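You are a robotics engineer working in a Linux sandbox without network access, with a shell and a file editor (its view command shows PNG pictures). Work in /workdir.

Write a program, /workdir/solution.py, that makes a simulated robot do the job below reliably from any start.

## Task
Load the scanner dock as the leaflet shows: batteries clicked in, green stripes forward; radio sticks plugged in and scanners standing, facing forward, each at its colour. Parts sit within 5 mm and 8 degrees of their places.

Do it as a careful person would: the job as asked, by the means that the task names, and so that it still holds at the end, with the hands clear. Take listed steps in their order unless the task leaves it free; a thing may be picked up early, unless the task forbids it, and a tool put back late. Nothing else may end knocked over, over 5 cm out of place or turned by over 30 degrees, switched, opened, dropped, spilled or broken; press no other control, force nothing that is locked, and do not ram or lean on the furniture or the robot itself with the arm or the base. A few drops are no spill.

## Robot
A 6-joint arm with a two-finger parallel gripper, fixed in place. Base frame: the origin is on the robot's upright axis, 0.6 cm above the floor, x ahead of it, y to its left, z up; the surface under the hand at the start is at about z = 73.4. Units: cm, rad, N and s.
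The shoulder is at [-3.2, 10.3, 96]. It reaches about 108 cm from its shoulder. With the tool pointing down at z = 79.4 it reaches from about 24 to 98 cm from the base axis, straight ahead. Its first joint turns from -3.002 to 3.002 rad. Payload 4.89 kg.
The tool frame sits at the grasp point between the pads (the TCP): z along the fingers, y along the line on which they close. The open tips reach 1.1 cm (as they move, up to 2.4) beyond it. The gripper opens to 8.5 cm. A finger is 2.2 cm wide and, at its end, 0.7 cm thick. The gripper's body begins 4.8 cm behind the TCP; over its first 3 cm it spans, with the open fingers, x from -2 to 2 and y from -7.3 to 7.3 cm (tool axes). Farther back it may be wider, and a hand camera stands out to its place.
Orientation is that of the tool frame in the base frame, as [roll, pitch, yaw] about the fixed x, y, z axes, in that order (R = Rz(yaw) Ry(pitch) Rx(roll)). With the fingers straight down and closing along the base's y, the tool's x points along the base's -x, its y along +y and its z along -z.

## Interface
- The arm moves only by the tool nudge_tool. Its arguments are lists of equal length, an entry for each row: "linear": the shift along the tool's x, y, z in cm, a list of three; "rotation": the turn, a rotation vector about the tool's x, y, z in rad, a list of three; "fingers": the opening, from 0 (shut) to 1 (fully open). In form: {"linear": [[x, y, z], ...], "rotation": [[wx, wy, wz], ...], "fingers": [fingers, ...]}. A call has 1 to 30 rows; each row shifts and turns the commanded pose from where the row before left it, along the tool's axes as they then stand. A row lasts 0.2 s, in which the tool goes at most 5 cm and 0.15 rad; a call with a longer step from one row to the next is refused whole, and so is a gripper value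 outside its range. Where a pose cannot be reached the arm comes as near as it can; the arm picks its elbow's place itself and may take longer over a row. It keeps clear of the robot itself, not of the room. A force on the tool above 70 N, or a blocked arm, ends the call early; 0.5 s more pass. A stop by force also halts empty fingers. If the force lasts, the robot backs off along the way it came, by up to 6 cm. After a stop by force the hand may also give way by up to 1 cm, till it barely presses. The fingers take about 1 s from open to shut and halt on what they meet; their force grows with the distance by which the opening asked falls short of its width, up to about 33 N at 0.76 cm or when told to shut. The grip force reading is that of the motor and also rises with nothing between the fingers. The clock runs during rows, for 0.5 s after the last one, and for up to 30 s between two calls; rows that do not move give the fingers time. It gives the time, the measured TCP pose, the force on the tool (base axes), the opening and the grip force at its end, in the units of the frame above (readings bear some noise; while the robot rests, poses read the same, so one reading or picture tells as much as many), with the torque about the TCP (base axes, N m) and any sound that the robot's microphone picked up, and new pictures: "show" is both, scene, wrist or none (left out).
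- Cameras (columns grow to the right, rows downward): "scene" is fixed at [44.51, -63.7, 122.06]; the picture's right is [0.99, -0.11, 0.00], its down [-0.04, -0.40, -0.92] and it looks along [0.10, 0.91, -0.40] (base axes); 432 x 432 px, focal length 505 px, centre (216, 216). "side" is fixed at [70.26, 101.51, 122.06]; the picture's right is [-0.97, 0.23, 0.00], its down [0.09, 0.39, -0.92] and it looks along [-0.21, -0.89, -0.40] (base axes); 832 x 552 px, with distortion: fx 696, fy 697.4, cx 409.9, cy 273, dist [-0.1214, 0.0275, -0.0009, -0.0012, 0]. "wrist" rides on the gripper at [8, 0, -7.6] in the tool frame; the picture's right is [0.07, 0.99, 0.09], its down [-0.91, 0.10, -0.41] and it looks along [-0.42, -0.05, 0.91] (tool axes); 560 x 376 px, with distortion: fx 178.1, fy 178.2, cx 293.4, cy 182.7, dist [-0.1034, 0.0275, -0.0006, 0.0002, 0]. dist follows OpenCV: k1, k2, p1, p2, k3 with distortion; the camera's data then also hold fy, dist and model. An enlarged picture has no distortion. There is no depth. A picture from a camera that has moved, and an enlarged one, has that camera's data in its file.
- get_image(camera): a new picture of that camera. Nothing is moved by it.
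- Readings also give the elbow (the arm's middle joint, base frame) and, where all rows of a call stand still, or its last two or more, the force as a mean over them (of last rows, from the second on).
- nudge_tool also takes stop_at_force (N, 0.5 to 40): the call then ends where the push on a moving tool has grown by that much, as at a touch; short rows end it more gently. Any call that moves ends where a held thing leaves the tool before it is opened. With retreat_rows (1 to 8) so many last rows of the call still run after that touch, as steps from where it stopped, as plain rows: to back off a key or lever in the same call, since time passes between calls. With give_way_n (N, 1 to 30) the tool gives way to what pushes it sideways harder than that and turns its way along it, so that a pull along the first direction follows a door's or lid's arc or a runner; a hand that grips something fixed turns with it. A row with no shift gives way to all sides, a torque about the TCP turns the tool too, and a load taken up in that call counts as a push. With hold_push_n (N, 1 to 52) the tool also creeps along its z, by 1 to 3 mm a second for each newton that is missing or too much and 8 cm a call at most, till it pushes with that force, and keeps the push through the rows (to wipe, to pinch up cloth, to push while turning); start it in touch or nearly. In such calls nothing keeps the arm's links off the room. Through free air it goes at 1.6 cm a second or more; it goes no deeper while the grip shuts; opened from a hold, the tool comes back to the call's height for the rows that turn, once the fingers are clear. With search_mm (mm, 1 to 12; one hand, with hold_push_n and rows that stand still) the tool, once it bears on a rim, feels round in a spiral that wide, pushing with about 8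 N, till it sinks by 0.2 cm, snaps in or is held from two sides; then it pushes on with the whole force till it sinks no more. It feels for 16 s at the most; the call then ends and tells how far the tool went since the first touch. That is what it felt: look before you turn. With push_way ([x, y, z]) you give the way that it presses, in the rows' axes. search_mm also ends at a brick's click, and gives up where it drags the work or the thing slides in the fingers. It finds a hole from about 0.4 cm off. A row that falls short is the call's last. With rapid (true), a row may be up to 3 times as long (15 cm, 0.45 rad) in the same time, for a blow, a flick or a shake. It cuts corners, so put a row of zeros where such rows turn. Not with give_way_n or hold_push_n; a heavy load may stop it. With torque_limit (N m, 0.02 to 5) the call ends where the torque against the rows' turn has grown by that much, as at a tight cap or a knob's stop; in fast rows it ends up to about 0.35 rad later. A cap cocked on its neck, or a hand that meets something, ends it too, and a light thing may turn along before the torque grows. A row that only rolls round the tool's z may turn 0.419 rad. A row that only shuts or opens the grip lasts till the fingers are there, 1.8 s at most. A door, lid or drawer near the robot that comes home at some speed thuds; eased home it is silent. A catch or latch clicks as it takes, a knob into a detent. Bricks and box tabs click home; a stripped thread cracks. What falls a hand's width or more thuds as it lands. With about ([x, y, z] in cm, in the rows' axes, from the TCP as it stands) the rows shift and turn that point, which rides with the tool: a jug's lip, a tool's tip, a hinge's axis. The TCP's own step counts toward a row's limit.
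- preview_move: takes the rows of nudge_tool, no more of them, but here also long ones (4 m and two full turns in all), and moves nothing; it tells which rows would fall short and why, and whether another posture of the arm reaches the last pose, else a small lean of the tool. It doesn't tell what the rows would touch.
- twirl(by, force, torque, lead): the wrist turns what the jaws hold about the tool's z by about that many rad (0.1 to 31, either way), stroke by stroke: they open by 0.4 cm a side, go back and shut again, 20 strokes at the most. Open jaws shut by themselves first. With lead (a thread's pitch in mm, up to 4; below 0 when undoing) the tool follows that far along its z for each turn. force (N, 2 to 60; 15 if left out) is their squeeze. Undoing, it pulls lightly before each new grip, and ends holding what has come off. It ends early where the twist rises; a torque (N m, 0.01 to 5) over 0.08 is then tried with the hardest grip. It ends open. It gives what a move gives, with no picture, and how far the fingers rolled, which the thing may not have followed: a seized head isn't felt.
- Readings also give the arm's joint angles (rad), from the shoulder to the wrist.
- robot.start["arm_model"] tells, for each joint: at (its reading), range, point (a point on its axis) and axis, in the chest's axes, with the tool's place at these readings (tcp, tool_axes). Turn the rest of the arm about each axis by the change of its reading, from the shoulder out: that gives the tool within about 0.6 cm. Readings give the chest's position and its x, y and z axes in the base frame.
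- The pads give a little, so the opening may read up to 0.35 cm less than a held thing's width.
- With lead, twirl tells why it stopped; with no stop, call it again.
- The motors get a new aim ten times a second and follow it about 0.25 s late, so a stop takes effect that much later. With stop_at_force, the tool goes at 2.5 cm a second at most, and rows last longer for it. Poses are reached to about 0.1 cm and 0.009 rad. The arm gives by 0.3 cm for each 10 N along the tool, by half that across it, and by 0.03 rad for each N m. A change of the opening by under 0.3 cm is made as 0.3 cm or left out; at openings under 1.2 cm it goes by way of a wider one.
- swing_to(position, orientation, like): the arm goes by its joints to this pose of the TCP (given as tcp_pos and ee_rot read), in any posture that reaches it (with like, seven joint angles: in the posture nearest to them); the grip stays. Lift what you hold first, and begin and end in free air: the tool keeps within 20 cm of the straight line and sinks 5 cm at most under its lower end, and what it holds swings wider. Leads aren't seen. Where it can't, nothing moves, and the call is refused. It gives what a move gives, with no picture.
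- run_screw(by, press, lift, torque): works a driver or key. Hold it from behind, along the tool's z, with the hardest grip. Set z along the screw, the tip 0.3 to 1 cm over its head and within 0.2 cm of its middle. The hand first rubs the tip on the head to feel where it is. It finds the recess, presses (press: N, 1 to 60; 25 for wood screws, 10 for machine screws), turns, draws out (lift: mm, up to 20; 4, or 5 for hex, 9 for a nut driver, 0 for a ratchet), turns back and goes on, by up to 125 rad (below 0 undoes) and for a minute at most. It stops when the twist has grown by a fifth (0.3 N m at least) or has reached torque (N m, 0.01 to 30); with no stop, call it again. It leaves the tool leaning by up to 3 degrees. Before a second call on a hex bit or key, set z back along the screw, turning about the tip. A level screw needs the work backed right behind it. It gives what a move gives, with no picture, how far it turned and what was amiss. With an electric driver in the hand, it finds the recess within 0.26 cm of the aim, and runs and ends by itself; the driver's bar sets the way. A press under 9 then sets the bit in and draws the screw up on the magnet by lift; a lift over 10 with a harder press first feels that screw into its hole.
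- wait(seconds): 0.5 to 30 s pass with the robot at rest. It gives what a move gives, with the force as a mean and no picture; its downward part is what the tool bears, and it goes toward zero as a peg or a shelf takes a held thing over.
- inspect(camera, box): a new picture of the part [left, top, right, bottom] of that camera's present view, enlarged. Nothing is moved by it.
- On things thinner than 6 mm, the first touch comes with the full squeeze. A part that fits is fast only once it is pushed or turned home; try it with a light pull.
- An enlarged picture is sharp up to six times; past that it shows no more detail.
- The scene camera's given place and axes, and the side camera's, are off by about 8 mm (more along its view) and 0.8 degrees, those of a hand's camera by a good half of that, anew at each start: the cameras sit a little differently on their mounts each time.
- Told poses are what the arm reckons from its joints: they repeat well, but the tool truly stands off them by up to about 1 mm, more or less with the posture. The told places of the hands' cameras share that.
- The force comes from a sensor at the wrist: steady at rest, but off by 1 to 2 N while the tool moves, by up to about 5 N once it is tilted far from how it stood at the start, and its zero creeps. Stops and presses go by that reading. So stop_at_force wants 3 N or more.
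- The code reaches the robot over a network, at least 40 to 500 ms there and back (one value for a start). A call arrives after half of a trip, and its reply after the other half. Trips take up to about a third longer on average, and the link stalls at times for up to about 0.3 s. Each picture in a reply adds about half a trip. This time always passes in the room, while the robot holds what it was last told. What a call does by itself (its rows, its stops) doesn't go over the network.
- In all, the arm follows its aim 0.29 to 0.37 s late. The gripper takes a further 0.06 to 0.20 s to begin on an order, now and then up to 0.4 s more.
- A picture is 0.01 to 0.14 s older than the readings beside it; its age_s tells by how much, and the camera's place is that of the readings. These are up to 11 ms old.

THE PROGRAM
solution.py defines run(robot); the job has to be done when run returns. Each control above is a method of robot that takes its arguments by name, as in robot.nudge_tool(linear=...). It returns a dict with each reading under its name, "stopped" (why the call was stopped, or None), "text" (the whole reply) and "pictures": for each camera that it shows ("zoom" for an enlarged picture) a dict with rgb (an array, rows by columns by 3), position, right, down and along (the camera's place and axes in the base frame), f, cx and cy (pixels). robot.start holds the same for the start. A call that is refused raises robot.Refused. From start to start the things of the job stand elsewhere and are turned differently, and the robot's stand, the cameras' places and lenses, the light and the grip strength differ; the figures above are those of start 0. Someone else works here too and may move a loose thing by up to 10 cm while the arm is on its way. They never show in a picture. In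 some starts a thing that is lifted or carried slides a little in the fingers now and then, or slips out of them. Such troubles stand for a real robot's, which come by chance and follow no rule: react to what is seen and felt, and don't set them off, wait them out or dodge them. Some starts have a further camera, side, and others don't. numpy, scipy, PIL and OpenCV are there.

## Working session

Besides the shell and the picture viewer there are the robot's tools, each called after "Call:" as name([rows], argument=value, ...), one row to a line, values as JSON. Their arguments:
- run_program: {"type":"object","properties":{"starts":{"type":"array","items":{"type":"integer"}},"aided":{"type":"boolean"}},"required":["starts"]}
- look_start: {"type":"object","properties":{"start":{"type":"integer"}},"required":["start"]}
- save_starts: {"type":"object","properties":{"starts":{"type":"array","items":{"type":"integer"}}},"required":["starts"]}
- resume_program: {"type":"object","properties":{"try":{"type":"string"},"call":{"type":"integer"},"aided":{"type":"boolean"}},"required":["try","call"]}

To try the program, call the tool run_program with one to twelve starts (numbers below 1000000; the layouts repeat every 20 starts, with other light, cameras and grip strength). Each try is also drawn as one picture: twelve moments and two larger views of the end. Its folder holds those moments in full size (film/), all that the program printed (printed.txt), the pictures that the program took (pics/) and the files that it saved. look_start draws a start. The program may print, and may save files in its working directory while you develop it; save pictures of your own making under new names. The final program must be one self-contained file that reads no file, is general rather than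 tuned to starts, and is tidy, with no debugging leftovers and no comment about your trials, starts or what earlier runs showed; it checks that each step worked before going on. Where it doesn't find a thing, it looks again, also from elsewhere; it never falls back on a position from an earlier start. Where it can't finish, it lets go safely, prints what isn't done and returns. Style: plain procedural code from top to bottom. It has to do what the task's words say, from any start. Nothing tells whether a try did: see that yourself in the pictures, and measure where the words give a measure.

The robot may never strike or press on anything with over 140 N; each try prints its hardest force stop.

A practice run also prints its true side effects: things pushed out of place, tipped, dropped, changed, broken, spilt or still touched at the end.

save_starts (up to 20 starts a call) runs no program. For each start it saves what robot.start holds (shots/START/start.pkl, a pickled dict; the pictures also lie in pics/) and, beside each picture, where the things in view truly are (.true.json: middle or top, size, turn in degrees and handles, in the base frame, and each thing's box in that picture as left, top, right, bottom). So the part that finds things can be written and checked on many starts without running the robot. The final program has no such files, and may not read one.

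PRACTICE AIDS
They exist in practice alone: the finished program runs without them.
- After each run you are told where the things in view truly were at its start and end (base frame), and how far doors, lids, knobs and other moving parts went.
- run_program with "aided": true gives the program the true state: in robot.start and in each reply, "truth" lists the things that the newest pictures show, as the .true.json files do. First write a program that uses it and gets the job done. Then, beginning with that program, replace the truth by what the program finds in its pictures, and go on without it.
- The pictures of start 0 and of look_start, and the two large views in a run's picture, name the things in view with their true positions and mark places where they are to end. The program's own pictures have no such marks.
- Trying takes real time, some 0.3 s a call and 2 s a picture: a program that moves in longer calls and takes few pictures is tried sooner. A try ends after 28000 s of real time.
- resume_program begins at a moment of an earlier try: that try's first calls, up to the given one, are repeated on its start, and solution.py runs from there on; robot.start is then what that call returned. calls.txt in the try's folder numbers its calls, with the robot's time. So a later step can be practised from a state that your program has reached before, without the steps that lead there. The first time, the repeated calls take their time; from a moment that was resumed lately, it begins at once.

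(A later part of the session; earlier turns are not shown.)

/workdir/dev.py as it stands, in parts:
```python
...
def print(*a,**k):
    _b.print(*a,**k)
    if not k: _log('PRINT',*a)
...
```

Call:
run_program(starts=[211,212,213,214,215,216,217,218,219,220])

```text
start 211: the program ran to its end; ended at 442 s after 283 calls; force stops 0; side effects: none; picture: runs/037_start211/film.png
truly, at the start (base frame, cm): scanner dock middle [65.2, -43.6, 76.9], turned -123.0 degrees; yellow stocktake scanner middle [88.9, -21.0, 82.1], turned -138.0 degrees; blue stocktake scanner middle [81.7, -27.3, 82.1], turned -138.0 degrees; scanner battery middle [46.0, -60.7, 77.5], turned 54.0 degrees; scanner battery middle [42.8, -65.0, 77.5], turned 56.0 degrees; scanner battery middle [39.6, -69.4, 77.5], turned 54.0 degrees; yellow radio stick middle [35.9, -64.3, 76.6], turned 54.0 degrees; blue radio stick middle [40.0, -58.6, 76.6], turned 54.0 degrees; battery holder middle [40.4, -63.2, 74.9], turned -126.0 degrees
truly, at the end (base frame, cm): scanner dock middle [65.2, -43.6, 76.9], turned -123.0 degrees; yellow stocktake scanner middle [72.1, -33.4, 84.8], turned -123.0 degrees; blue stocktake scanner middle [58.6, -54.1, 84.7], turned -123.0 degrees; scanner battery middle [70.8, -40.8, 80.1], turned -123.0 degrees; scanner battery middle [67.9, -45.3, 80.1], turned -123.0 degrees; scanner battery middle [64.9, -49.8, 80.1], turned -123.0 degrees; yellow radio stick middle [65.2, -37.0, 78.4], turned 147.0 degrees; blue radio stick middle [59.2, -46.2, 78.4], turned 147.0 degrees; scanner dock leaflet middle [76.6, -63.6, 86.9], turned -137.0 degrees; battery holder middle [40.4, -63.2, 74.9], turned -126.0 degrees; scanner holder middle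 [86.7, -25.7, 75.3], turned -138.0 degrees
All parts are seated in the dock.

start 212: the program ran to its end; ended at 465 s after 271 calls; force stops 0; side effects: none; picture: runs/037_start212/film.png
truly, at the start (base frame, cm): scanner dock middle [66.9, 11.9, 77.8], turned -91.0 degrees; yellow stocktake scanner middle [64.3, 48.2, 83.0], turned -113.0 degrees; blue stocktake scanner middle [60.6, 39.3, 83.0], turned -113.0 degrees; scanner battery middle [63.7, -10.9, 78.4], turned 91.0 degrees; scanner battery middle [63.7, -16.3, 78.4], turned -89.0 degrees; scanner battery middle [63.8, -21.7, 78.4], turned 91.0 degrees; yellow radio stick middle [57.8, -19.9, 77.5], turned 91.0 degrees; blue radio stick middle [57.7, -12.9, 77.5], turned -87.0 degrees; scanner holder middle [64.3, 42.9, 76.2], turned -113.0 degrees
truly, at the end (base frame, cm): scanner dock middle [66.9, 11.9, 77.8], turned -91.0 degrees; yellow stocktake scanner middle [67.2, 24.3, 85.7], turned -91.0 degrees; blue stocktake scanner middle [66.8, -0.6, 85.6], turned -91.0 degrees; scanner battery middle [70.2, 17.3, 81.0], turned -91.0 degrees; scanner battery middle [70.0, 6.5, 81.0], turned -91.0 degrees; scanner battery middle [70.1, 11.9, 81.0], turned -91.0 degrees; yellow radio stick middle [63.4, 17.5, 79.3], turned 179.0 degrees; blue radio stick middle [63.2, 6.5, 79.3], turned -1.0 degrees; scanner dock leaflet middle [87.9, 16.8, 87.8], turned -96.0 degrees; battery holder middle [60.7, -16.3, 75.8], turned -89.0 degrees; scanner holder middle [64.3, 42.9, 76.2], turned -113.0 degrees
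All parts are seated in the dock.

start 213: the program ran to its end; ended at 499 s after 283 calls; force stops 0; side effects: none; picture: runs/037_start213/film.png
truly, at the start (base frame, cm): scanner dock middle [69.4, -19.3, 77.6], turned -134.0 degrees; yellow stocktake scanner middle [88.6, 8.4, 82.8], turned -114.0 degrees; blue stocktake scanner middle [84.7, -0.4, 82.8], turned -114.0 degrees; scanner battery middle [55.0, -41.4, 78.2], turned 48.0 degrees; scanner battery middle [51.4, -45.5, 78.2], turned -132.0 degrees; scanner battery middle [47.9, -49.5, 78.2], turned 48.0 degrees; yellow radio stick middle [44.6, -44.1, 77.3], turned -135.0 degrees; blue radio stick middle [49.3, -38.9, 77.3], turned 48.0 degrees
truly, at the end (base frame, cm): scanner dock middle [69.4, -19.3, 77.6], turned -134.0 degrees; yellow stocktake scanner middle [78.2, -10.6, 85.4], turned -134.0 degrees; blue stocktake scanner middle [60.9, -28.3, 85.4], turned -134.0 degrees; scanner battery middle [75.5, -17.6, 80.8], turned -134.0 degrees; scanner battery middle [68.0, -25.4, 80.8], turned -134.0 degrees; scanner battery middle [71.7, -21.5, 80.8], turned -134.0 degrees; yellow radio stick middle [70.7, -12.9, 79.0], turned -44.0 degrees; blue radio stick middle [63.0, -20.8, 79.0], turned 136.0 degrees; scanner dock leaflet middle [92.3, -31.7, 87.6], turned -126.0 degrees; battery holder middle [49.2, -43.5, 75.6], turned -131.0 degrees; scanner holder middle [88.5, 3.2, 76.0], turned -114.0 degrees
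All parts are seated in the dock.

start 214: the program ran to its end; ended at 491 s after 280 calls; force stops 0; side effects: none; picture: runs/037_start214/film.png
truly, at the start (base frame, cm): scanner dock middle [78.1, -26.8, 78.1], turned -122.0 degrees; yellow stocktake scanner middle [94.9, -10.4, 83.3], turned -124.0 degrees; blue stocktake scanner middle [100.3, -2.4, 83.3], turned -125.0 degrees; scanner battery middle [62.9, -51.1, 78.7], turned 43.0 degrees; scanner battery middle [58.9, -54.7, 78.7], turned -137.0 degrees; scanner battery middle [55.0, -58.4, 78.7], turned 43.0 degrees; yellow radio stick middle [52.3, -52.7, 77.8], turned 43.0 degrees; blue radio stick middle [57.4, -47.9, 77.8], turned 43.0 degrees; battery holder middle [56.9, -52.5, 76.1], turned -137.0 degrees; duster middle [17.9, -72.0, 76.8], its own corners [[15.5, -72.8, 75.0], [21.0, -83.5, 75.0], [26.9, -59.8, 75.3], [5.5, -62.6, 75.2]], 37% lying open
truly, at the end (base frame, cm): scanner dock middle [78.1, -26.8, 78.1], turned -122.0 degrees; yellow stocktake scanner middle [84.9, -16.4, 85.9], turned -122.0 degrees; blue stocktake scanner middle [71.7, -37.4, 85.9], turned -122.0 degrees; scanner battery middle [80.8, -28.5, 81.3], turned -122.0 degrees; scanner battery middle [78.0, -33.1, 81.3], turned -122.0 degrees; scanner battery middle [83.7, -23.9, 81.3], turned -122.0 degrees; yellow radio stick middle [78.0, -20.2, 79.5], turned 148.0 degrees; blue radio stick middle [72.2, -29.5, 79.5], turned 148.0 degrees; scanner dock leaflet middle [90.8, -49.3, 88.0], turned -123.0 degrees; battery holder middle [56.9, -52.5, 76.1], turned -137.0 degrees; scanner holder middle [99.3, -7.6, 76.5], turned -124.0 degrees
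All parts are seated in the dock.

start 215: the program ran to its end; ended at 483 s after 278 calls; force stops 0; side effects: none; picture: runs/037_start215/film.png
truly, at the start (base frame, cm): scanner dock middle [77.1, -25.7, 77.1], turned 76.0 degrees; yellow stocktake scanner middle [100.6, -1.8, 82.4], turned -118.0 degrees; blue stocktake scanner middle [96.1, -10.3, 82.4], turned -119.0 degrees; scanner battery middle [66.3, -49.2, 77.7], turned 38.0 degrees; scanner battery middle [62.0, -52.5, 77.7], turned -142.0 degrees; scanner battery middle [57.7, -55.8, 77.7], turned -144.0 degrees; yellow radio stick middle [61.1, -45.6, 76.9], turned 38.0 degrees; blue radio stick middle [55.6, -49.9, 76.9], turned 38.0 degrees; battery holder middle [60.2, -50.2, 75.1], turned -142.0 degrees
truly, at the end (base frame, cm): scanner dock middle [77.1, -25.7, 77.1], turned 76.0 degrees; yellow stocktake scanner middle [73.9, -37.7, 85.0], turned 75.0 degrees; blue stocktake scanner middle [80.1, -13.7, 85.0], turned 76.0 degrees; scanner battery middle [75.4, -19.7, 80.3], turned 76.0 degrees; scanner battery middle [74.0, -25.0, 80.3], turned 76.0 degrees; scanner battery middle [72.7, -30.2, 80.3], turned 76.0 degrees; yellow radio stick middle [79.3, -32.0, 78.6], turned -14.0 degrees; blue radio stick middle [82.0, -21.3, 78.6], turned 166.0 degrees; battery holder middle [60.2, -50.2, 75.1], turned -142.0 degrees; scanner dock leaflet middle [98.5, -44.8, 87.1], turned -128.0 degrees
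All parts are seated in the dock.

start 216: the program ran to its end; ended at 524 s after 273 calls; force stops 0; side effects: none; picture: runs/037_start216/film.png
truly, at the start (base frame, cm): scanner dock middle [64.5, 23.8, 77.7], turned -127.0 degrees; yellow stocktake scanner middle [67.2, 47.0, 83.0], turned -94.0 degrees; blue stocktake scanner middle [67.8, 56.5, 83.0], turned -94.0 degrees; scanner battery middle [72.4, -3.0, 78.3], turned 98.0 degrees; scanner battery middle [73.2, -8.4, 78.3], turned -82.0 degrees; scanner battery middle [73.9, -13.7, 78.3], turned 98.0 degrees; yellow radio stick middle [67.7, -12.7, 77.5], turned -85.0 degrees; blue radio stick middle [66.8, -5.8, 77.5], turned 98.0 degrees
truly, at the end (base frame, cm): scanner dock middle [64.5, 23.8, 77.7], turned -127.0 degrees; yellow stocktake scanner middle [72.1, 33.7, 85.6], turned -127.0 degrees; blue stocktake scanner middle [57.3, 13.8, 85.6], turned -127.0 degrees; scanner battery middle [70.3, 26.2, 81.0], turned -126.0 degrees; scanner battery middle [67.1, 21.9, 81.0], turned -127.0 degrees; scanner battery middle [63.8, 17.6, 80.9], turned -127.0 degrees; yellow radio stick middle [64.9, 30.4, 79.2], turned -37.0 degrees; blue radio stick middle [58.3, 21.6, 79.2], turned 143.0 degrees; scanner dock leaflet middle [91.6, 13.6, 87.7], turned -91.0 degrees; battery holder middle [70.2, -8.8, 75.7], turned -82.0 degrees; scanner holder middle [69.5, 51.6, 76.1], turned -94.0 degrees
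All parts are seated in the dock.

start 217: the program ran to its end; ended at 426 s after 266 calls; force stops 0; side effects: none; picture: runs/037_start217/film.png
truly, at the start (base frame, cm): scanner dock middle [66.5, -44.3, 76.6], turned -134.0 degrees; yellow stocktake scanner middle [90.2, -15.3, 81.8], turned -134.0 degrees; blue stocktake scanner middle [83.4, -22.2, 81.8], turned -134.0 degrees; scanner battery middle [50.3, -60.9, 77.2], turned 31.0 degrees; scanner battery middle [45.6, -63.7, 77.2], turned -149.0 degrees; scanner battery middle [41.0, -66.5, 77.2], turned 31.0 degrees; yellow radio stick middle [45.5, -56.7, 76.3], turned -149.0 degrees; blue radio stick middle [39.5, -60.3, 76.3], turned -153.0 degrees; battery holder middle [44.1, -61.1, 74.6], turned -149.0 degrees
truly, at the end (base frame, cm): scanner dock middle [66.5, -44.3, 76.6], turned -134.0 degrees; yellow stocktake scanner middle [75.2, -35.6, 84.4], turned -134.0 degrees; blue stocktake scanner middle [58.0, -53.5, 84.4], turned -134.0 degrees; scanner battery middle [68.8, -46.5, 79.8], turned -134.0 degrees; scanner battery middle [65.1, -50.5, 79.8], turned -134.0 degrees; scanner battery middle [72.5, -42.7, 79.8], turned -134.0 degrees; yellow radio stick middle [67.7, -37.9, 78.1], turned -44.0 degrees; blue radio stick middle [60.1, -45.8, 78.0], turned -44.0 degrees; scanner dock leaflet middle [86.2, -56.6, 86.6], turned -147.0 degrees; battery holder middle [44.1, -61.1, 74.6], turned -149.0 degrees; scanner holder middle [88.3, -20.2, 75.0], turned -134.0 degrees
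All parts are seated in the dock.

start 218: the program ran to its end; ended at 442 s after 276 calls; force stops 0; side effects: none; picture: runs/037_start218/film.png
truly, at the start (base frame, cm): scanner dock middle [65.6, 30.2, 77.3], turned -88.0 degrees; yellow stocktake scanner middle [65.5, 67.4, 82.6], turned -91.0 degrees; blue stocktake scanner middle [65.3, 57.8, 82.6], turned -91.0 degrees; scanner battery middle [66.3, 4.7, 77.9], turned 85.0 degrees; scanner battery middle [65.8, -0.7, 77.9], turned -95.0 degrees; scanner battery middle [65.3, -6.1, 77.9], turned 85.0 degrees; yellow radio stick middle [60.1, 3.4, 77.1], turned 85.0 degrees; blue radio stick middle [59.5, -3.6, 77.1], turned 85.0 degrees
truly, at the end (base frame, cm): scanner dock middle [65.6, 30.2, 77.3], turned -88.0 degrees; yellow stocktake scanner middle [65.4, 42.6, 85.2], turned -88.0 degrees; blue stocktake scanner middle [66.1, 17.7, 85.2], turned -88.0 degrees; scanner battery middle [68.9, 24.9, 80.5], turned -89.0 degrees; scanner battery middle [68.8, 30.3, 80.5], turned -89.0 degrees; scanner battery middle [68.6, 35.7, 80.5], turned -89.0 degrees; yellow radio stick middle [61.8, 35.6, 78.8], turned -178.0 degrees; blue radio stick middle [62.1, 24.6, 78.8], turned -178.0 degrees; scanner dock leaflet middle [89.6, 22.2, 87.3], turned -93.0 degrees; battery holder middle [62.8, -0.4, 75.3], turned -95.0 degrees
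All parts are seated in the dock.

start 219: the program ran to its end; ended at 463 s after 273 calls; force stops 0; side effects: none; picture: runs/037_start219/film.png
truly, at the start (base frame, cm): scanner dock middle [69.3, -25.6, 77.3], turned -45.0 degrees; yellow stocktake scanner middle [94.2, -9.2, 82.5], turned -164.0 degrees; blue stocktake scanner middle [85.0, -11.9, 82.5], turned -164.0 degrees; scanner battery middle [51.2, -51.1, 77.9], turned 50.0 degrees; scanner battery middle [47.7, -55.2, 77.9], turned -130.0 degrees; scanner battery middle [44.3, -59.4, 77.9], turned 50.0 degrees; yellow radio stick middle [45.4, -48.7, 77.0], turned -130.0 degrees; blue radio stick middle [40.9, -54.0, 77.0], turned 51.0 degrees
truly, at the end (base frame, cm): scanner dock middle [69.3, -25.6, 77.3], turned -45.0 degrees; yellow stocktake scanner middle [60.8, -16.6, 85.1], turned -45.0 degrees; blue stocktake scanner middle [78.1, -34.3, 85.1], turned -45.0 degrees; scanner battery middle [75.4, -27.2, 80.5], turned -46.0 degrees; scanner battery middle [71.6, -23.3, 80.5], turned -46.0 degrees; scanner battery middle [67.8, -19.5, 80.5], turned -46.0 degrees; yellow radio stick middle [62.9, -24.2, 78.7], turned 45.0 degrees; blue radio stick middle [70.6, -32.0, 78.7], turned -136.0 degrees; scanner holder middle [90.2, -12.5, 75.7], turned -164.0 degrees; scanner dock leaflet middle [93.6, -43.5, 87.2], turned -137.0 degrees
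All parts are seated in the dock.

start 220: the program ran to its end; ended at 552 s after 279 calls; force stops 0; side effects: none; picture: runs/037_start220/film.png
truly, at the start (base frame, cm): scanner dock middle [66.6, 19.4, 78.3], turned 99.0 degrees; yellow stocktake scanner middle [63.1, 44.9, 83.5], turned -94.0 degrees; blue stocktake scanner middle [63.9, 54.5, 83.5], turned -94.0 degrees; scanner battery middle [63.5, -6.0, 78.9], turned 94.0 degrees; scanner battery middle [63.9, -11.4, 78.9], turned -86.0 degrees; scanner battery middle [64.3, -16.8, 78.9], turned 94.0 degrees; yellow radio stick middle [58.1, -15.3, 78.0], turned 94.0 degrees; blue radio stick middle [57.6, -8.4, 78.0], turned 94.0 degrees; scanner holder middle [65.5, 49.5, 76.7], turned -94.0 degrees
truly, at the end (base frame, cm): scanner dock middle [66.6, 19.4, 78.3], turned 99.0 degrees; yellow stocktake scanner middle [68.4, 7.1, 86.1], turned 99.0 degrees; blue stocktake scanner middle [64.5, 31.6, 86.1], turned 99.0 degrees; scanner battery middle [64.3, 13.6, 81.5], turned 99.0 degrees; scanner battery middle [62.6, 24.2, 81.5], turned 99.0 degrees; scanner battery middle [63.4, 18.9, 81.5], turned 99.0 degrees; yellow radio stick middle [71.0, 14.5, 79.7], turned -171.0 degrees; blue radio stick middle [69.3, 25.4, 79.7], turned -171.0 degrees; scanner dock leaflet middle [88.3, 26.4, 88.2], turned -85.0 degrees; battery holder middle [60.9, -11.6, 76.3], turned -86.0 degrees; scanner holder middle [65.5, 49.5, 76.7], turned -94.0 degrees
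All parts are seated in the dock.
```

```bash
cd /workdir && ls runs/037_start211 runs/037_start211/film; cat runs/037_start211/printed.txt; grep -rl "truly" runs/037_start211 | head
```

```text
runs/037_start211:
calls.txt
film
film.png
pics
printed.txt
solution.py

runs/037_start211/film:
00_0s.png
01_29s.png
02_61s.png
03_88s.png
04_111s.png
05_143s.png
06_169s.png
07_215s.png
08_254s.png
09_315s.png
10_371s.png
11_442s.png
All parts are seated in the dock.
runs/037_start211/solution.py
```

View /workdir/runs/037_start216/film.png

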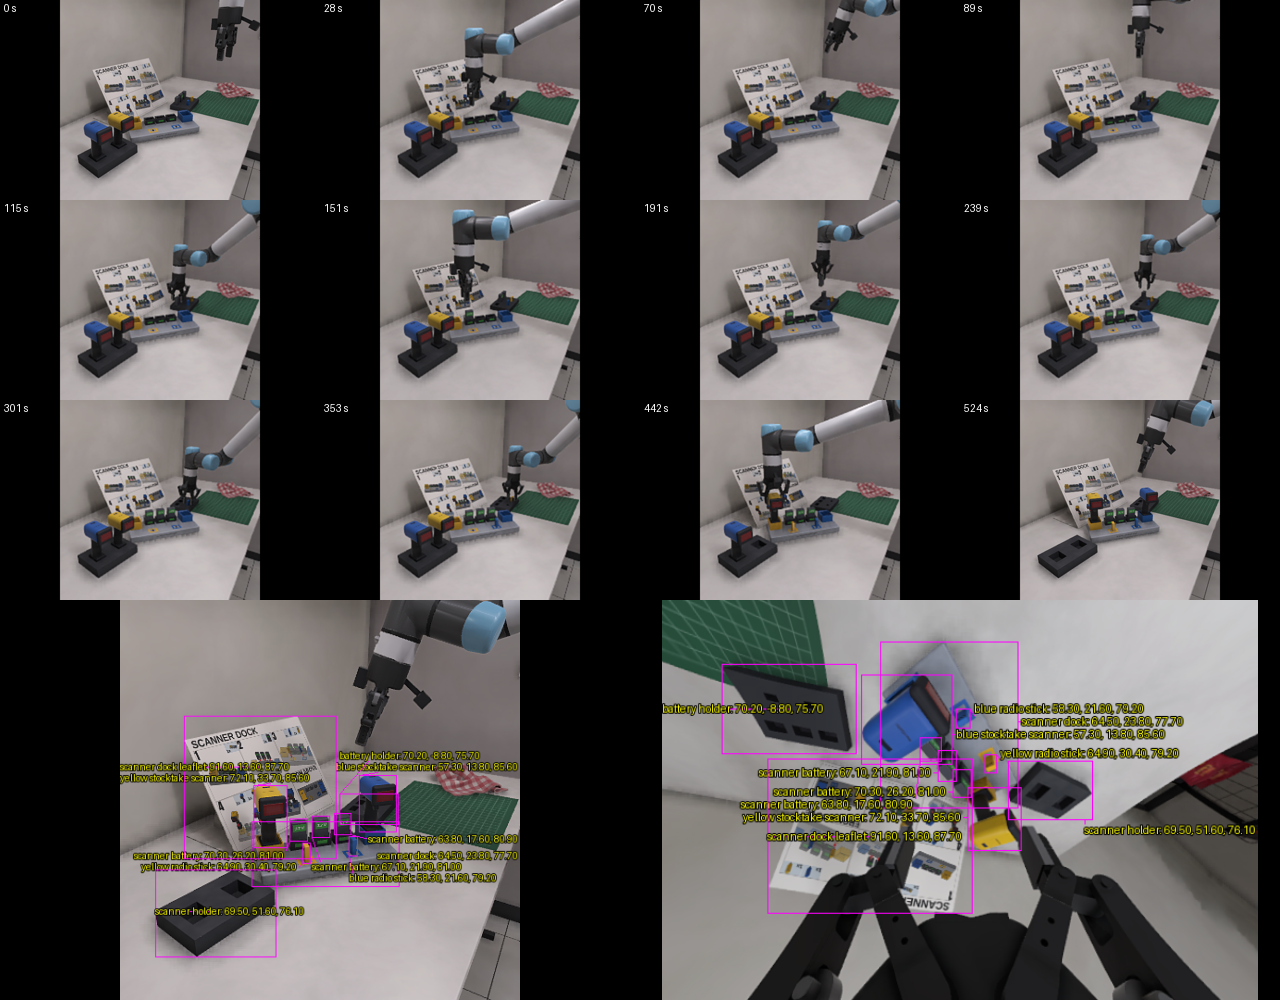

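```bash
cd /workdir && cat > meas.py <<'E'
import sys, numpy as np
# line: start | dock | ys | bs | b | b | b | ystick | bstick   (x y z yaw)
for line in open(sys.argv[1]):
    if not line.strip(): continue
    f=[np.array(p.split(),float) for p in line.split('|')]
    d=f[1]; a=np.radians(d[3]); R=np.array([[np.cos(a),np.sin(a),0],[-np.sin(a),np.cos(a),0],[0,0,1]])
    rel=[R@(p[:3]-d[:3]) for p in f[2:]]; yaw=[p[3]-d[3] for p in f[2:]]
    order=2+np.argsort([r[0] for r in rel[2:5]])
    rel=rel[:2]+[rel[i] for i in order]+rel[5:]
    goal=[(-12.4,.12,7.85),(12.4,.12,7.85),(-5.4,3.2,3.2),(0,3.2,3.2),(5.4,3.2,3.2),(-5.5,-3.6,1.45),(5.5,-3.6,1.45)]
    dist=[10*np.linalg.norm(r-g) for r,g in zip(rel,goal)]
    ang=[abs((y+180)%360-180) for y in yaw[:5]]+[abs(y%180-90) for y in yaw[5:]]
    print(int(f[0][0]),'mm',np.round(dist,1),'deg',max(ang),'OK' if max(dist)<5 and max(ang)<8 else 'FAIL')
E
cat > t037.txt <<'E'
211|65.2 -43.6 76.9 -123|72.1 -33.4 84.8 -123|58.6 -54.1 84.7 -123|70.8 -40.8 80.1 -123|67.9 -45.3 80.1 -123|64.9 -49.8 80.1 -123|65.2 -37.0 78.4 147|59.2 -46.2 78.4 147
212|66.9 11.9 77.8 -91|67.2 24.3 85.7 -91|66.8 -0.6 85.6 -91|70.2 17.3 81.0 -91|70.0 6.5 81.0 -91|70.1 11.9 81.0 -91|63.4 17.5 79.3 179|63.2 6.5 79.3 -1
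213|69.4 -19.3 77.6 -134|78.2 -10.6 85.4 -134|60.9 -28.3 85.4 -134|75.5 -17.6 80.8 -134|68.0 -25.4 80.8 -134|71.7 -21.5 80.8 -134|70.7 -12.9 79.0 -44|63.0 -20.8 79.0 136
214|78.1 -26.8 78.1 -122|84.9 -16.4 85.9 -122|71.7 -37.4 85.9 -122|80.8 -28.5 81.3 -122|78.0 -33.1 81.3 -122|83.7 -23.9 81.3 -122|78.0 -20.2 79.5 148|72.2 -29.5 79.5 148
215|77.1 -25.7 77.1 76|73.9 -37.7 85.0 75|80.1 -13.7 85.0 76|75.4 -19.7 80.3 76|74.0 -25.0 80.3 76|72.7 -30.2 80.3 76|79.3 -32.0 78.6 -14|82.0 -21.3 78.6 166
216|64.5 23.8 77.7 -127|72.1 33.7 85.6 -127|57.3 13.8 85.6 -127|70.3 26.2 81.0 -126|67.1 21.9 81.0 -127|63.8 17.6 80.9 -127|64.9 30.4 79.2 -37|58.3 21.6 79.2 143
217|66.5 -44.3 76.6 -134|75.2 -35.6 84.4 -134|58.0 -53.5 84.4 -134|68.8 -46.5 79.8 -134|65.1 -50.5 79.8 -134|72.5 -42.7 79.8 -134|67.7 -37.9 78.1 -44|60.1 -45.8 78.0 -44
218|65.6 30.2 77.3 -88|65.4 42.6 85.2 -88|66.1 17.7 85.2 -88|68.9 24.9 80.5 -89|68.8 30.3 80.5 -89|68.6 35.7 80.5 -89|61.8 35.6 78.8 -178|62.1 24.6 78.8 -178
219|69.3 -25.6 77.3 -45|60.8 -16.6 85.1 -45|78.1 -34.3 85.1 -45|75.4 -27.2 80.5 -46|71.6 -23.3 80.5 -46|67.8 -19.5 80.5 -46|62.9 -24.2 78.7 45|70.6 -32.0 78.7 -136
220|66.6 19.4 78.3 99|68.4 7.1 86.1 99|64.5 31.6 86.1 99|64.3 13.6 81.5 99|62.6 24.2 81.5 99|63.4 18.9 81.5 99|71.0 14.5 79.7 -171|69.3 25.4 79.7 -171
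E
python meas.py t037.txt; head -c 1500 runs/037_start211/calls.txt; grep -ci "click\|snap" runs/037_start2*/calls.txt
```

```text
211 mm [1.5 0.8 0.3 0.5 0.8 0.6 0.7] deg 0.0 OK
212 mm [0.6 1.1 0.6 0.6 0.6 0.6 0.6] deg 0.0 OK
213 mm [1.8 0.6 0.6 0.2 0.5 1.  0.7] deg 0.0 OK
214 mm [1.5 0.9 0.3 0.1 0.5 0.7 1. ] deg 0.0 OK
215 mm [1.  1.4 0.4 0.7 1.  1.1 1.1] deg 1.0 OK
216 mm [0.9 1.8 1.  1.1 0.4 0.7 0.6] deg 1.0 OK
217 mm [1.5 2.  0.8 0.2 1.  0.8 0.7] deg 0.0 OK
218 mm [1.2 1.3 0.1 0.1 0.9 0.6 1.1] deg 1.0 OK
219 mm [2.4 0.7 0.6 0.5 0.5 0.8 0.7] deg 1.0 OK
220 mm [0.6 0.7 0.4 0.4 0.3 0.6 0.5] deg 0.0 OK
1 1.9 s nudge_tool
2 3.2 s nudge_tool
3 3.3 s inspect
4 7.8 s nudge_tool
5 7.9 s inspect
6 12.9 s nudge_tool
7 14.2 s nudge_tool
8 14.3 s inspect
9 17.4 s nudge_tool
10 17.5 s inspect
11 20.7 s nudge_tool
12 22.2 s nudge_tool
13 22.2 s inspect
14 23.9 s nudge_tool
15 25.2 s nudge_tool
16 25.2 s inspect
17 28.8 s nudge_tool
18 28.9 s inspect
19 35.2 s nudge_tool
20 36.7 s nudge_tool
21 36.8 s inspect
22 51.1 s nudge_tool
23 53.2 s nudge_tool
24 54.4 s nudge_tool
25 54.5 s inspect
26 61.2 s nudge_tool
27 64.6 s nudge_tool
28 65.9 s nudge_tool
29 66.0 s inspect
30 68.7 s nudge_tool
31 68.8 s inspect
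32 70.6 s nudge_tool
33 73.5 s nudge_tool
34 74.8 s nudge_tool
35 74.9 s inspect
36 76.9 s nudge_tool
37 76.9 s inspect
38 78.3 s nudge_tool
39 81.2 s nudge_tool
40 81.3 s inspect
41 83.4 s nudge_tool
42 84.3 s nudge_tool
43 84.3 s inspect
44 87.7 s nudge_tool
45 87.8 s inspect
46 89.8 s nudge_tool
47 89.8 s inspect
48 92.4 s nudge_tool
49 92.5 s inspect
50 94.2 s nudge_tool
51 94.3 s inspect
52 97.0 s nudge_tool
53 98.1 s nudge_tool
54 98.2 s inspect
55 100.9 s nudge_tool
56 102.6 s nudge_tool
57 104.5 s nudge_tool
58 105.6 s nudge_tool
59 111.3 s nudge_tool
60 111.4 s inspect
61 112.6 s nudge_tool
62 113.5 s nudge_tool
63 113.5 s inspect
64 113.7 s inspect
65 116.1 s nudge_tool
66 117.4 s nudge_tool
67 121.4 s nudge_tool
68 122.9 s nudge_tool
69 124.4 s nudge_tool
70 126.7 s nudge_tool
71 128.2 s nudge_tool
72 129.1 s nudge_tool
73 130.4 s nudge_tool
74 130.5 s inspect
75 131.7 s nruns/037_start211/calls.txt:0
runs/037_start212/calls.txt:0
runs/037_start213/calls.txt:0
runs/037_start214/calls.txt:0
runs/037_start215/calls.txt:0
runs/037_start216/calls.txt:0
runs/037_start217/calls.txt:0
runs/037_start218/calls.txt:0
runs/037_start219/calls.txt:0
runs/037_start220/calls.txt:0
```

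Call:
run_program(starts=[301,302,303,304,305,306,307,308,309,310])

```text
start 301: the program ran to its end; ended at 487 s after 305 calls; force stops 0; side effects: none; picture: runs/038_start301/film.png
truly, at the start (base frame, cm): scanner dock middle [59.8, -32.7, 76.9], turned 143.0 degrees; yellow stocktake scanner middle [85.7, -13.1, 82.1], turned -126.0 degrees; blue stocktake scanner middle [80.0, -20.8, 82.1], turned -126.0 degrees; scanner battery middle [46.3, -54.8, 77.5], turned 20.0 degrees; scanner battery middle [41.2, -56.7, 77.5], turned -160.0 degrees; scanner battery middle [36.1, -58.5, 77.5], turned 20.0 degrees; yellow radio stick middle [35.8, -52.2, 76.6], turned 22.0 degrees; blue radio stick middle [42.4, -49.8, 76.6], turned 20.0 degrees
truly, at the end (base frame, cm): scanner dock middle [59.8, -32.7, 76.9], turned 143.0 degrees; yellow stocktake scanner middle [69.6, -40.2, 84.8], turned 144.0 degrees; blue stocktake scanner middle [49.7, -25.5, 84.7], turned 143.0 degrees; scanner battery middle [53.5, -32.1, 80.1], turned 143.0 degrees; scanner battery middle [57.9, -35.3, 80.1], turned 144.0 degrees; scanner battery middle [62.2, -38.5, 80.1], turned 144.0 degrees; yellow radio stick middle [66.3, -33.1, 78.4], turned 53.0 degrees; blue radio stick middle [57.5, -26.6, 78.4], turned -127.0 degrees; battery holder middle [40.1, -53.8, 74.9], turned -160.0 degrees; scanner dock leaflet middle [80.4, -53.5, 86.9], turned -145.0 degrees; scanner holder middle [84.5, -18.1, 75.3], turned -126.0 degrees
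All parts are seated in the dock.

start 302: the program ran to its end; ended at 467 s after 276 calls; force stops 0; side effects: none; picture: runs/038_start302/film.png
truly, at the start (base frame, cm): scanner dock middle [71.4, -26.6, 78.0], turned -124.0 degrees; yellow stocktake scanner middle [88.4, 0.3, 83.3], turned -119.0 degrees; blue stocktake scanner middle [83.7, -8.1, 83.3], turned -119.0 degrees; scanner battery middle [56.3, -45.8, 78.6], turned 64.0 degrees; scanner battery middle [53.9, -50.7, 78.6], turned -116.0 degrees; scanner battery middle [51.6, -55.6, 78.6], turned 64.0 degrees; yellow radio stick middle [50.1, -44.9, 77.8], turned -113.0 degrees; blue radio stick middle [47.0, -51.2, 77.8], turned -116.0 degrees; scanner holder middle [87.9, -4.9, 76.4], turned -119.0 degrees
truly, at the end (base frame, cm): scanner dock middle [71.4, -26.6, 78.0], turned -124.0 degrees; yellow stocktake scanner middle [78.5, -16.4, 85.9], turned -124.0 degrees; blue stocktake scanner middle [64.7, -37.0, 85.9], turned -124.0 degrees; scanner battery middle [77.1, -23.9, 81.2], turned -123.0 degrees; scanner battery middle [71.1, -32.9, 81.2], turned -124.0 degrees; scanner battery middle [74.1, -28.4, 81.2], turned -124.0 degrees; yellow radio stick middle [71.5, -20.0, 79.5], turned -33.0 degrees; blue radio stick middle [65.4, -29.2, 79.5], turned -33.0 degrees; scanner dock leaflet middle [94.4, -37.6, 88.0], turned -131.0 degrees; battery holder middle [51.2, -49.4, 76.0], turned -116.0 degrees; scanner holder middle [87.9, -4.9, 76.4], turned -119.0 degrees
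All parts are seated in the dock.

start 303: the program ran to its end; ended at 545 s after 268 calls; force stops 0; side effects: none; picture: runs/038_start303/film.png
truly, at the start (base frame, cm): scanner dock middle [69.3, 12.9, 77.5], turned -78.0 degrees; yellow stocktake scanner middle [72.3, 38.6, 82.8], turned -97.0 degrees; blue stocktake scanner middle [73.5, 48.1, 82.8], turned -97.0 degrees; scanner battery middle [71.5, -12.1, 78.1], turned 101.0 degrees; scanner battery middle [72.2, -17.4, 78.1], turned -83.0 degrees; scanner battery middle [72.9, -22.8, 78.1], turned 97.0 degrees; yellow radio stick middle [66.7, -21.7, 77.3], turned 97.0 degrees; blue radio stick middle [65.8, -14.7, 77.3], turned 97.0 degrees
truly, at the end (base frame, cm): scanner dock middle [69.3, 12.9, 77.5], turned -78.0 degrees; yellow stocktake scanner middle [66.8, 25.1, 85.4], turned -78.0 degrees; blue stocktake scanner middle [72.1, 0.8, 85.4], turned -78.0 degrees; scanner battery middle [71.3, 18.9, 80.7], turned -78.0 degrees; scanner battery middle [73.6, 8.3, 80.7], turned -78.0 degrees; scanner battery middle [72.4, 13.6, 80.7], turned -78.0 degrees; yellow radio stick middle [64.6, 17.5, 79.0], turned -168.0 degrees; blue radio stick middle [67.0, 6.8, 79.0], turned -168.0 degrees; scanner dock leaflet middle [93.1, 1.9, 87.5], turned -89.0 degrees; battery holder middle [69.2, -17.8, 75.5], turned -83.0 degrees
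All parts are seated in the dock.

start 304: the program ran to its end; ended at 535 s after 291 calls; force stops 0; side effects: none; picture: runs/038_start304/film.png
truly, at the start (base frame, cm): scanner dock middle [70.2, -30.0, 78.0], turned -140.0 degrees; yellow stocktake scanner middle [89.4, -11.3, 83.2], turned -92.0 degrees; blue stocktake scanner middle [89.8, -1.7, 83.2], turned -92.0 degrees; scanner battery middle [54.0, -51.3, 78.6], turned 42.0 degrees; scanner battery middle [50.0, -54.9, 78.6], turned -138.0 degrees; scanner battery middle [46.0, -58.5, 78.6], turned 42.0 degrees; yellow radio stick middle [48.6, -48.1, 77.7], turned 43.0 degrees; blue radio stick middle [43.4, -52.8, 77.7], turned 43.0 degrees
truly, at the end (base frame, cm): scanner dock middle [70.2, -30.0, 78.0], turned -140.0 degrees; yellow stocktake scanner middle [79.7, -22.1, 85.8], turned -139.0 degrees; blue stocktake scanner middle [60.8, -38.2, 85.8], turned -140.0 degrees; scanner battery middle [76.4, -29.0, 81.2], turned -140.0 degrees; scanner battery middle [68.2, -36.0, 81.2], turned -139.0 degrees; scanner battery middle [72.3, -32.5, 81.2], turned -140.0 degrees; yellow radio stick middle [72.0, -23.7, 79.4], turned 130.0 degrees; blue radio stick middle [63.7, -30.9, 79.4], turned 130.0 degrees; scanner dock leaflet middle [84.8, -48.8, 87.9], turned -134.0 degrees; battery holder middle [48.0, -52.7, 76.0], turned -138.0 degrees
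All parts are seated in the dock.

start 305: the program ran to its end; ended at 498 s after 306 calls; force stops 0; side effects: none; picture: runs/038_start305/film.png
truly, at the start (base frame, cm): scanner dock middle [60.1, 35.7, 77.6], turned -97.0 degrees; yellow stocktake scanner middle [60.1, 68.8, 82.9], turned -89.0 degrees; blue stocktake scanner middle [60.3, 59.2, 82.9], turned -89.0 degrees; scanner battery middle [64.4, 13.3, 78.2], turned 95.0 degrees; scanner battery middle [64.9, 7.9, 78.2], turned -82.0 degrees; scanner battery middle [65.4, 2.5, 78.2], turned 95.0 degrees; yellow radio stick middle [59.2, 3.8, 77.4], turned 100.0 degrees; blue radio stick middle [58.6, 10.8, 77.4], turned 95.0 degrees
truly, at the end (base frame, cm): scanner dock middle [60.1, 35.7, 77.6], turned -97.0 degrees; yellow stocktake scanner middle [61.7, 48.1, 85.5], turned -97.0 degrees; blue stocktake scanner middle [58.7, 23.4, 85.5], turned -97.0 degrees; scanner battery middle [62.5, 30.0, 80.8], turned -97.0 degrees; scanner battery middle [63.9, 40.7, 80.8], turned -97.0 degrees; scanner battery middle [63.2, 35.3, 80.8], turned -97.0 degrees; yellow radio stick middle [57.2, 41.6, 79.1], turned 173.0 degrees; blue radio stick middle [55.8, 30.7, 79.1], turned 173.0 degrees; battery holder middle [61.9, 7.6, 75.6], turned -84.0 degrees; scanner dock leaflet middle [83.3, 43.2, 87.6], turned -88.0 degrees; scanner holder middle [62.3, 64.1, 76.0], turned -89.0 degrees
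blue scanner: it slid too far in the fingers
blue scanner: it slid too far in the fingers
All parts are seated in the dock.

start 306: the program ran to its end; ended at 497 s after 283 calls; force stops 0; side effects: none; picture: runs/038_start306/film.png
truly, at the start (base frame, cm): scanner dock middle [65.0, -35.5, 78.2], turned 34.0 degrees; yellow stocktake scanner middle [84.2, -21.2, 83.5], turned -114.0 degrees; blue stocktake scanner middle [88.1, -12.4, 83.5], turned -114.0 degrees; scanner battery middle [47.5, -57.8, 78.8], turned 49.0 degrees; scanner battery middle [44.0, -61.8, 78.8], turned -131.0 degrees; scanner battery middle [40.4, -65.9, 78.8], turned 49.0 degrees; yellow radio stick middle [37.2, -60.5, 78.0], turned 49.0 degrees; blue radio stick middle [41.8, -55.2, 78.0], turned 49.0 degrees; battery holder middle [41.7, -59.9, 76.2], turned -131.0 degrees
truly, at the end (base frame, cm): scanner dock middle [65.0, -35.5, 78.2], turned 34.0 degrees; yellow stocktake scanner middle [54.7, -42.4, 86.1], turned 35.0 degrees; blue stocktake scanner middle [75.1, -28.5, 86.1], turned 34.0 degrees; scanner battery middle [58.7, -35.9, 81.4], turned 34.0 degrees; scanner battery middle [67.6, -29.9, 81.6], turned 34.0 degrees; scanner battery middle [63.2, -32.9, 81.4], turned 34.0 degrees; yellow radio stick middle [62.5, -41.6, 79.7], turned 124.0 degrees; blue radio stick middle [71.6, -35.4, 79.7], turned 124.0 degrees; scanner dock leaflet middle [83.2, -53.9, 88.2], turned -135.0 degrees; scanner holder middle [88.0, -17.7, 76.6], turned -114.0 degrees; battery holder middle [41.7, -59.9, 76.2], turned -131.0 degrees
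All parts are seated in the dock.

start 307: the program ran to its end; ended at 520 s after 279 calls; force stops 0; side effects: none; picture: runs/038_start307/film.png
truly, at the start (base frame, cm): scanner dock middle [59.3, -35.8, 76.7], turned -141.0 degrees; yellow stocktake scanner middle [90.3, -13.8, 81.9], turned -157.0 degrees; blue stocktake scanner middle [81.4, -17.5, 81.9], turned -157.0 degrees; scanner battery middle [41.1, -54.7, 77.3], turned -144.0 degrees; scanner battery middle [36.9, -58.0, 77.3], turned -143.0 degrees; scanner battery middle [32.7, -61.4, 77.3], turned 39.0 degrees; yellow radio stick middle [35.9, -51.2, 76.4], turned -141.0 degrees; blue radio stick middle [30.4, -55.5, 76.4], turned -141.0 degrees; scanner dock leaflet middle [70.8, -57.2, 86.7], turned -140.0 degrees; battery holder middle [35.0, -55.7, 74.7], turned -141.0 degrees
truly, at the end (base frame, cm): scanner dock middle [59.3, -35.8, 76.7], turned -141.0 degrees; yellow stocktake scanner middle [68.9, -28.1, 84.5], turned -140.0 degrees; blue stocktake scanner middle [49.9, -43.7, 84.5], turned -141.0 degrees; scanner battery middle [57.2, -41.7, 79.9], turned -141.0 degrees; scanner battery middle [61.3, -38.2, 79.9], turned -140.0 degrees; scanner battery middle [65.5, -34.8, 79.9], turned -141.0 degrees; yellow radio stick middle [61.3, -29.5, 78.1], turned -50.0 degrees; blue radio stick middle [52.8, -36.5, 78.1], turned -51.0 degrees; scanner dock leaflet middle [70.8, -57.2, 86.7], turned -140.0 degrees; battery holder middle [35.0, -55.7, 74.7], turned -141.0 degrees
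All parts are seated in the dock.

start 308: the program ran to its end; ended at 459 s after 275 calls; force stops 0; side effects: none; picture: runs/038_start308/film.png
truly, at the start (base frame, cm): scanner dock middle [72.7, -33.3, 76.8], turned -126.0 degrees; yellow stocktake scanner middle [93.1, -1.9, 82.0], turned -129.0 degrees; blue stocktake scanner middle [87.1, -9.4, 82.0], turned -129.0 degrees; scanner battery middle [58.7, -54.3, 77.4], turned 37.0 degrees; scanner battery middle [54.4, -57.5, 77.4], turned -143.0 degrees; scanner battery middle [50.1, -60.7, 77.4], turned 36.0 degrees; yellow radio stick middle [53.6, -50.6, 76.5], turned 32.0 degrees; blue radio stick middle [48.0, -54.8, 76.5], turned -147.0 degrees
truly, at the end (base frame, cm): scanner dock middle [72.7, -33.3, 76.8], turned -126.0 degrees; yellow stocktake scanner middle [80.1, -23.3, 84.6], turned -126.0 degrees; blue stocktake scanner middle [65.5, -43.5, 84.6], turned -126.0 degrees; scanner battery middle [75.3, -35.2, 80.0], turned -126.0 degrees; scanner battery middle [72.1, -39.6, 80.0], turned -126.0 degrees; scanner battery middle [78.4, -30.9, 80.0], turned -126.0 degrees; yellow radio stick middle [73.0, -26.7, 78.2], turned -36.0 degrees; blue radio stick middle [66.6, -35.6, 78.2], turned -36.0 degrees; scanner dock leaflet middle [88.8, -50.4, 86.7], turned -131.0 degrees; battery holder middle [52.5, -54.9, 74.8], turned -144.0 degrees
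All parts are seated in the dock.

start 309: the program ran to its end; ended at 456 s after 283 calls; force stops 0; side effects: none; picture: runs/038_start309/film.png
truly, at the start (base frame, cm): scanner dock middle [76.1, -34.5, 77.9], turned -125.0 degrees; yellow stocktake scanner middle [100.5, -6.7, 83.1], turned -145.0 degrees; blue stocktake scanner middle [92.6, -12.3, 83.1], turned -145.0 degrees; scanner battery middle [59.6, -52.9, 78.5], turned 56.0 degrees; scanner battery middle [56.6, -57.4, 78.5], turned -124.0 degrees; scanner battery middle [53.5, -61.8, 78.5], turned 56.0 degrees; yellow radio stick middle [49.6, -56.9, 77.6], turned 59.0 degrees; blue radio stick middle [53.6, -51.1, 77.6], turned -121.0 degrees; duster middle [14.9, -76.0, 76.6], its own corners [[12.4, -76.8, 74.9], [17.8, -87.6, 74.9], [24.1, -64.0, 75.1], [2.6, -66.4, 75.1]], 37% lying open; battery holder middle [54.1, -55.7, 75.9], turned -124.0 degrees
truly, at the end (base frame, cm): scanner dock middle [76.1, -34.5, 77.9], turned -125.0 degrees; yellow stocktake scanner middle [83.3, -24.4, 85.7], turned -125.0 degrees; blue stocktake scanner middle [69.1, -44.8, 85.7], turned -125.0 degrees; scanner battery middle [81.8, -31.9, 81.1], turned -125.0 degrees; scanner battery middle [75.6, -40.8, 81.2], turned -125.0 degrees; scanner battery middle [78.7, -36.4, 81.1], turned -125.0 degrees; yellow radio stick middle [76.3, -28.0, 79.4], turned 145.0 degrees; blue radio stick middle [70.0, -37.0, 79.3], turned -35.0 degrees; scanner dock leaflet middle [95.1, -50.0, 87.9], turned -141.0 degrees; battery holder middle [54.1, -55.7, 75.9], turned -124.0 degrees
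All parts are seated in the dock.

start 310: the program ran to its end; ended at 480 s after 300 calls; force stops 0; side effects: none; picture: runs/038_start310/film.png
truly, at the start (base frame, cm): scanner dock middle [62.7, 30.3, 78.2], turned -107.0 degrees; yellow stocktake scanner middle [63.4, 69.3, 83.4], turned -95.0 degrees; blue stocktake scanner middle [62.6, 59.7, 83.4], turned -95.0 degrees; scanner battery middle [61.5, 5.8, 78.8], turned 100.0 degrees; scanner battery middle [62.5, 0.5, 78.8], turned -80.0 degrees; scanner battery middle [63.4, -4.8, 78.8], turned -82.0 degrees; yellow radio stick middle [55.9, 2.8, 77.9], turned -76.0 degrees; blue radio stick middle [57.2, -4.0, 77.9], turned 105.0 degrees
truly, at the end (base frame, cm): scanner dock middle [62.7, 30.3, 78.2], turned -107.0 degrees; yellow stocktake scanner middle [66.5, 42.1, 86.0], turned -107.0 degrees; blue stocktake scanner middle [59.2, 18.4, 86.0], turned -107.0 degrees; scanner battery middle [67.3, 34.6, 81.4], turned -107.0 degrees; scanner battery middle [65.7, 29.4, 81.4], turned -107.0 degrees; scanner battery middle [64.2, 24.2, 81.4], turned -107.0 degrees; yellow radio stick middle [60.8, 36.6, 79.6], turned -17.0 degrees; blue radio stick middle [57.7, 26.1, 79.6], turned 163.0 degrees; scanner dock leaflet middle [87.0, 23.9, 88.1], turned -85.0 degrees; battery holder middle [59.4, -0.1, 76.2], turned -79.0 degrees
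All parts are seated in the dock.
```

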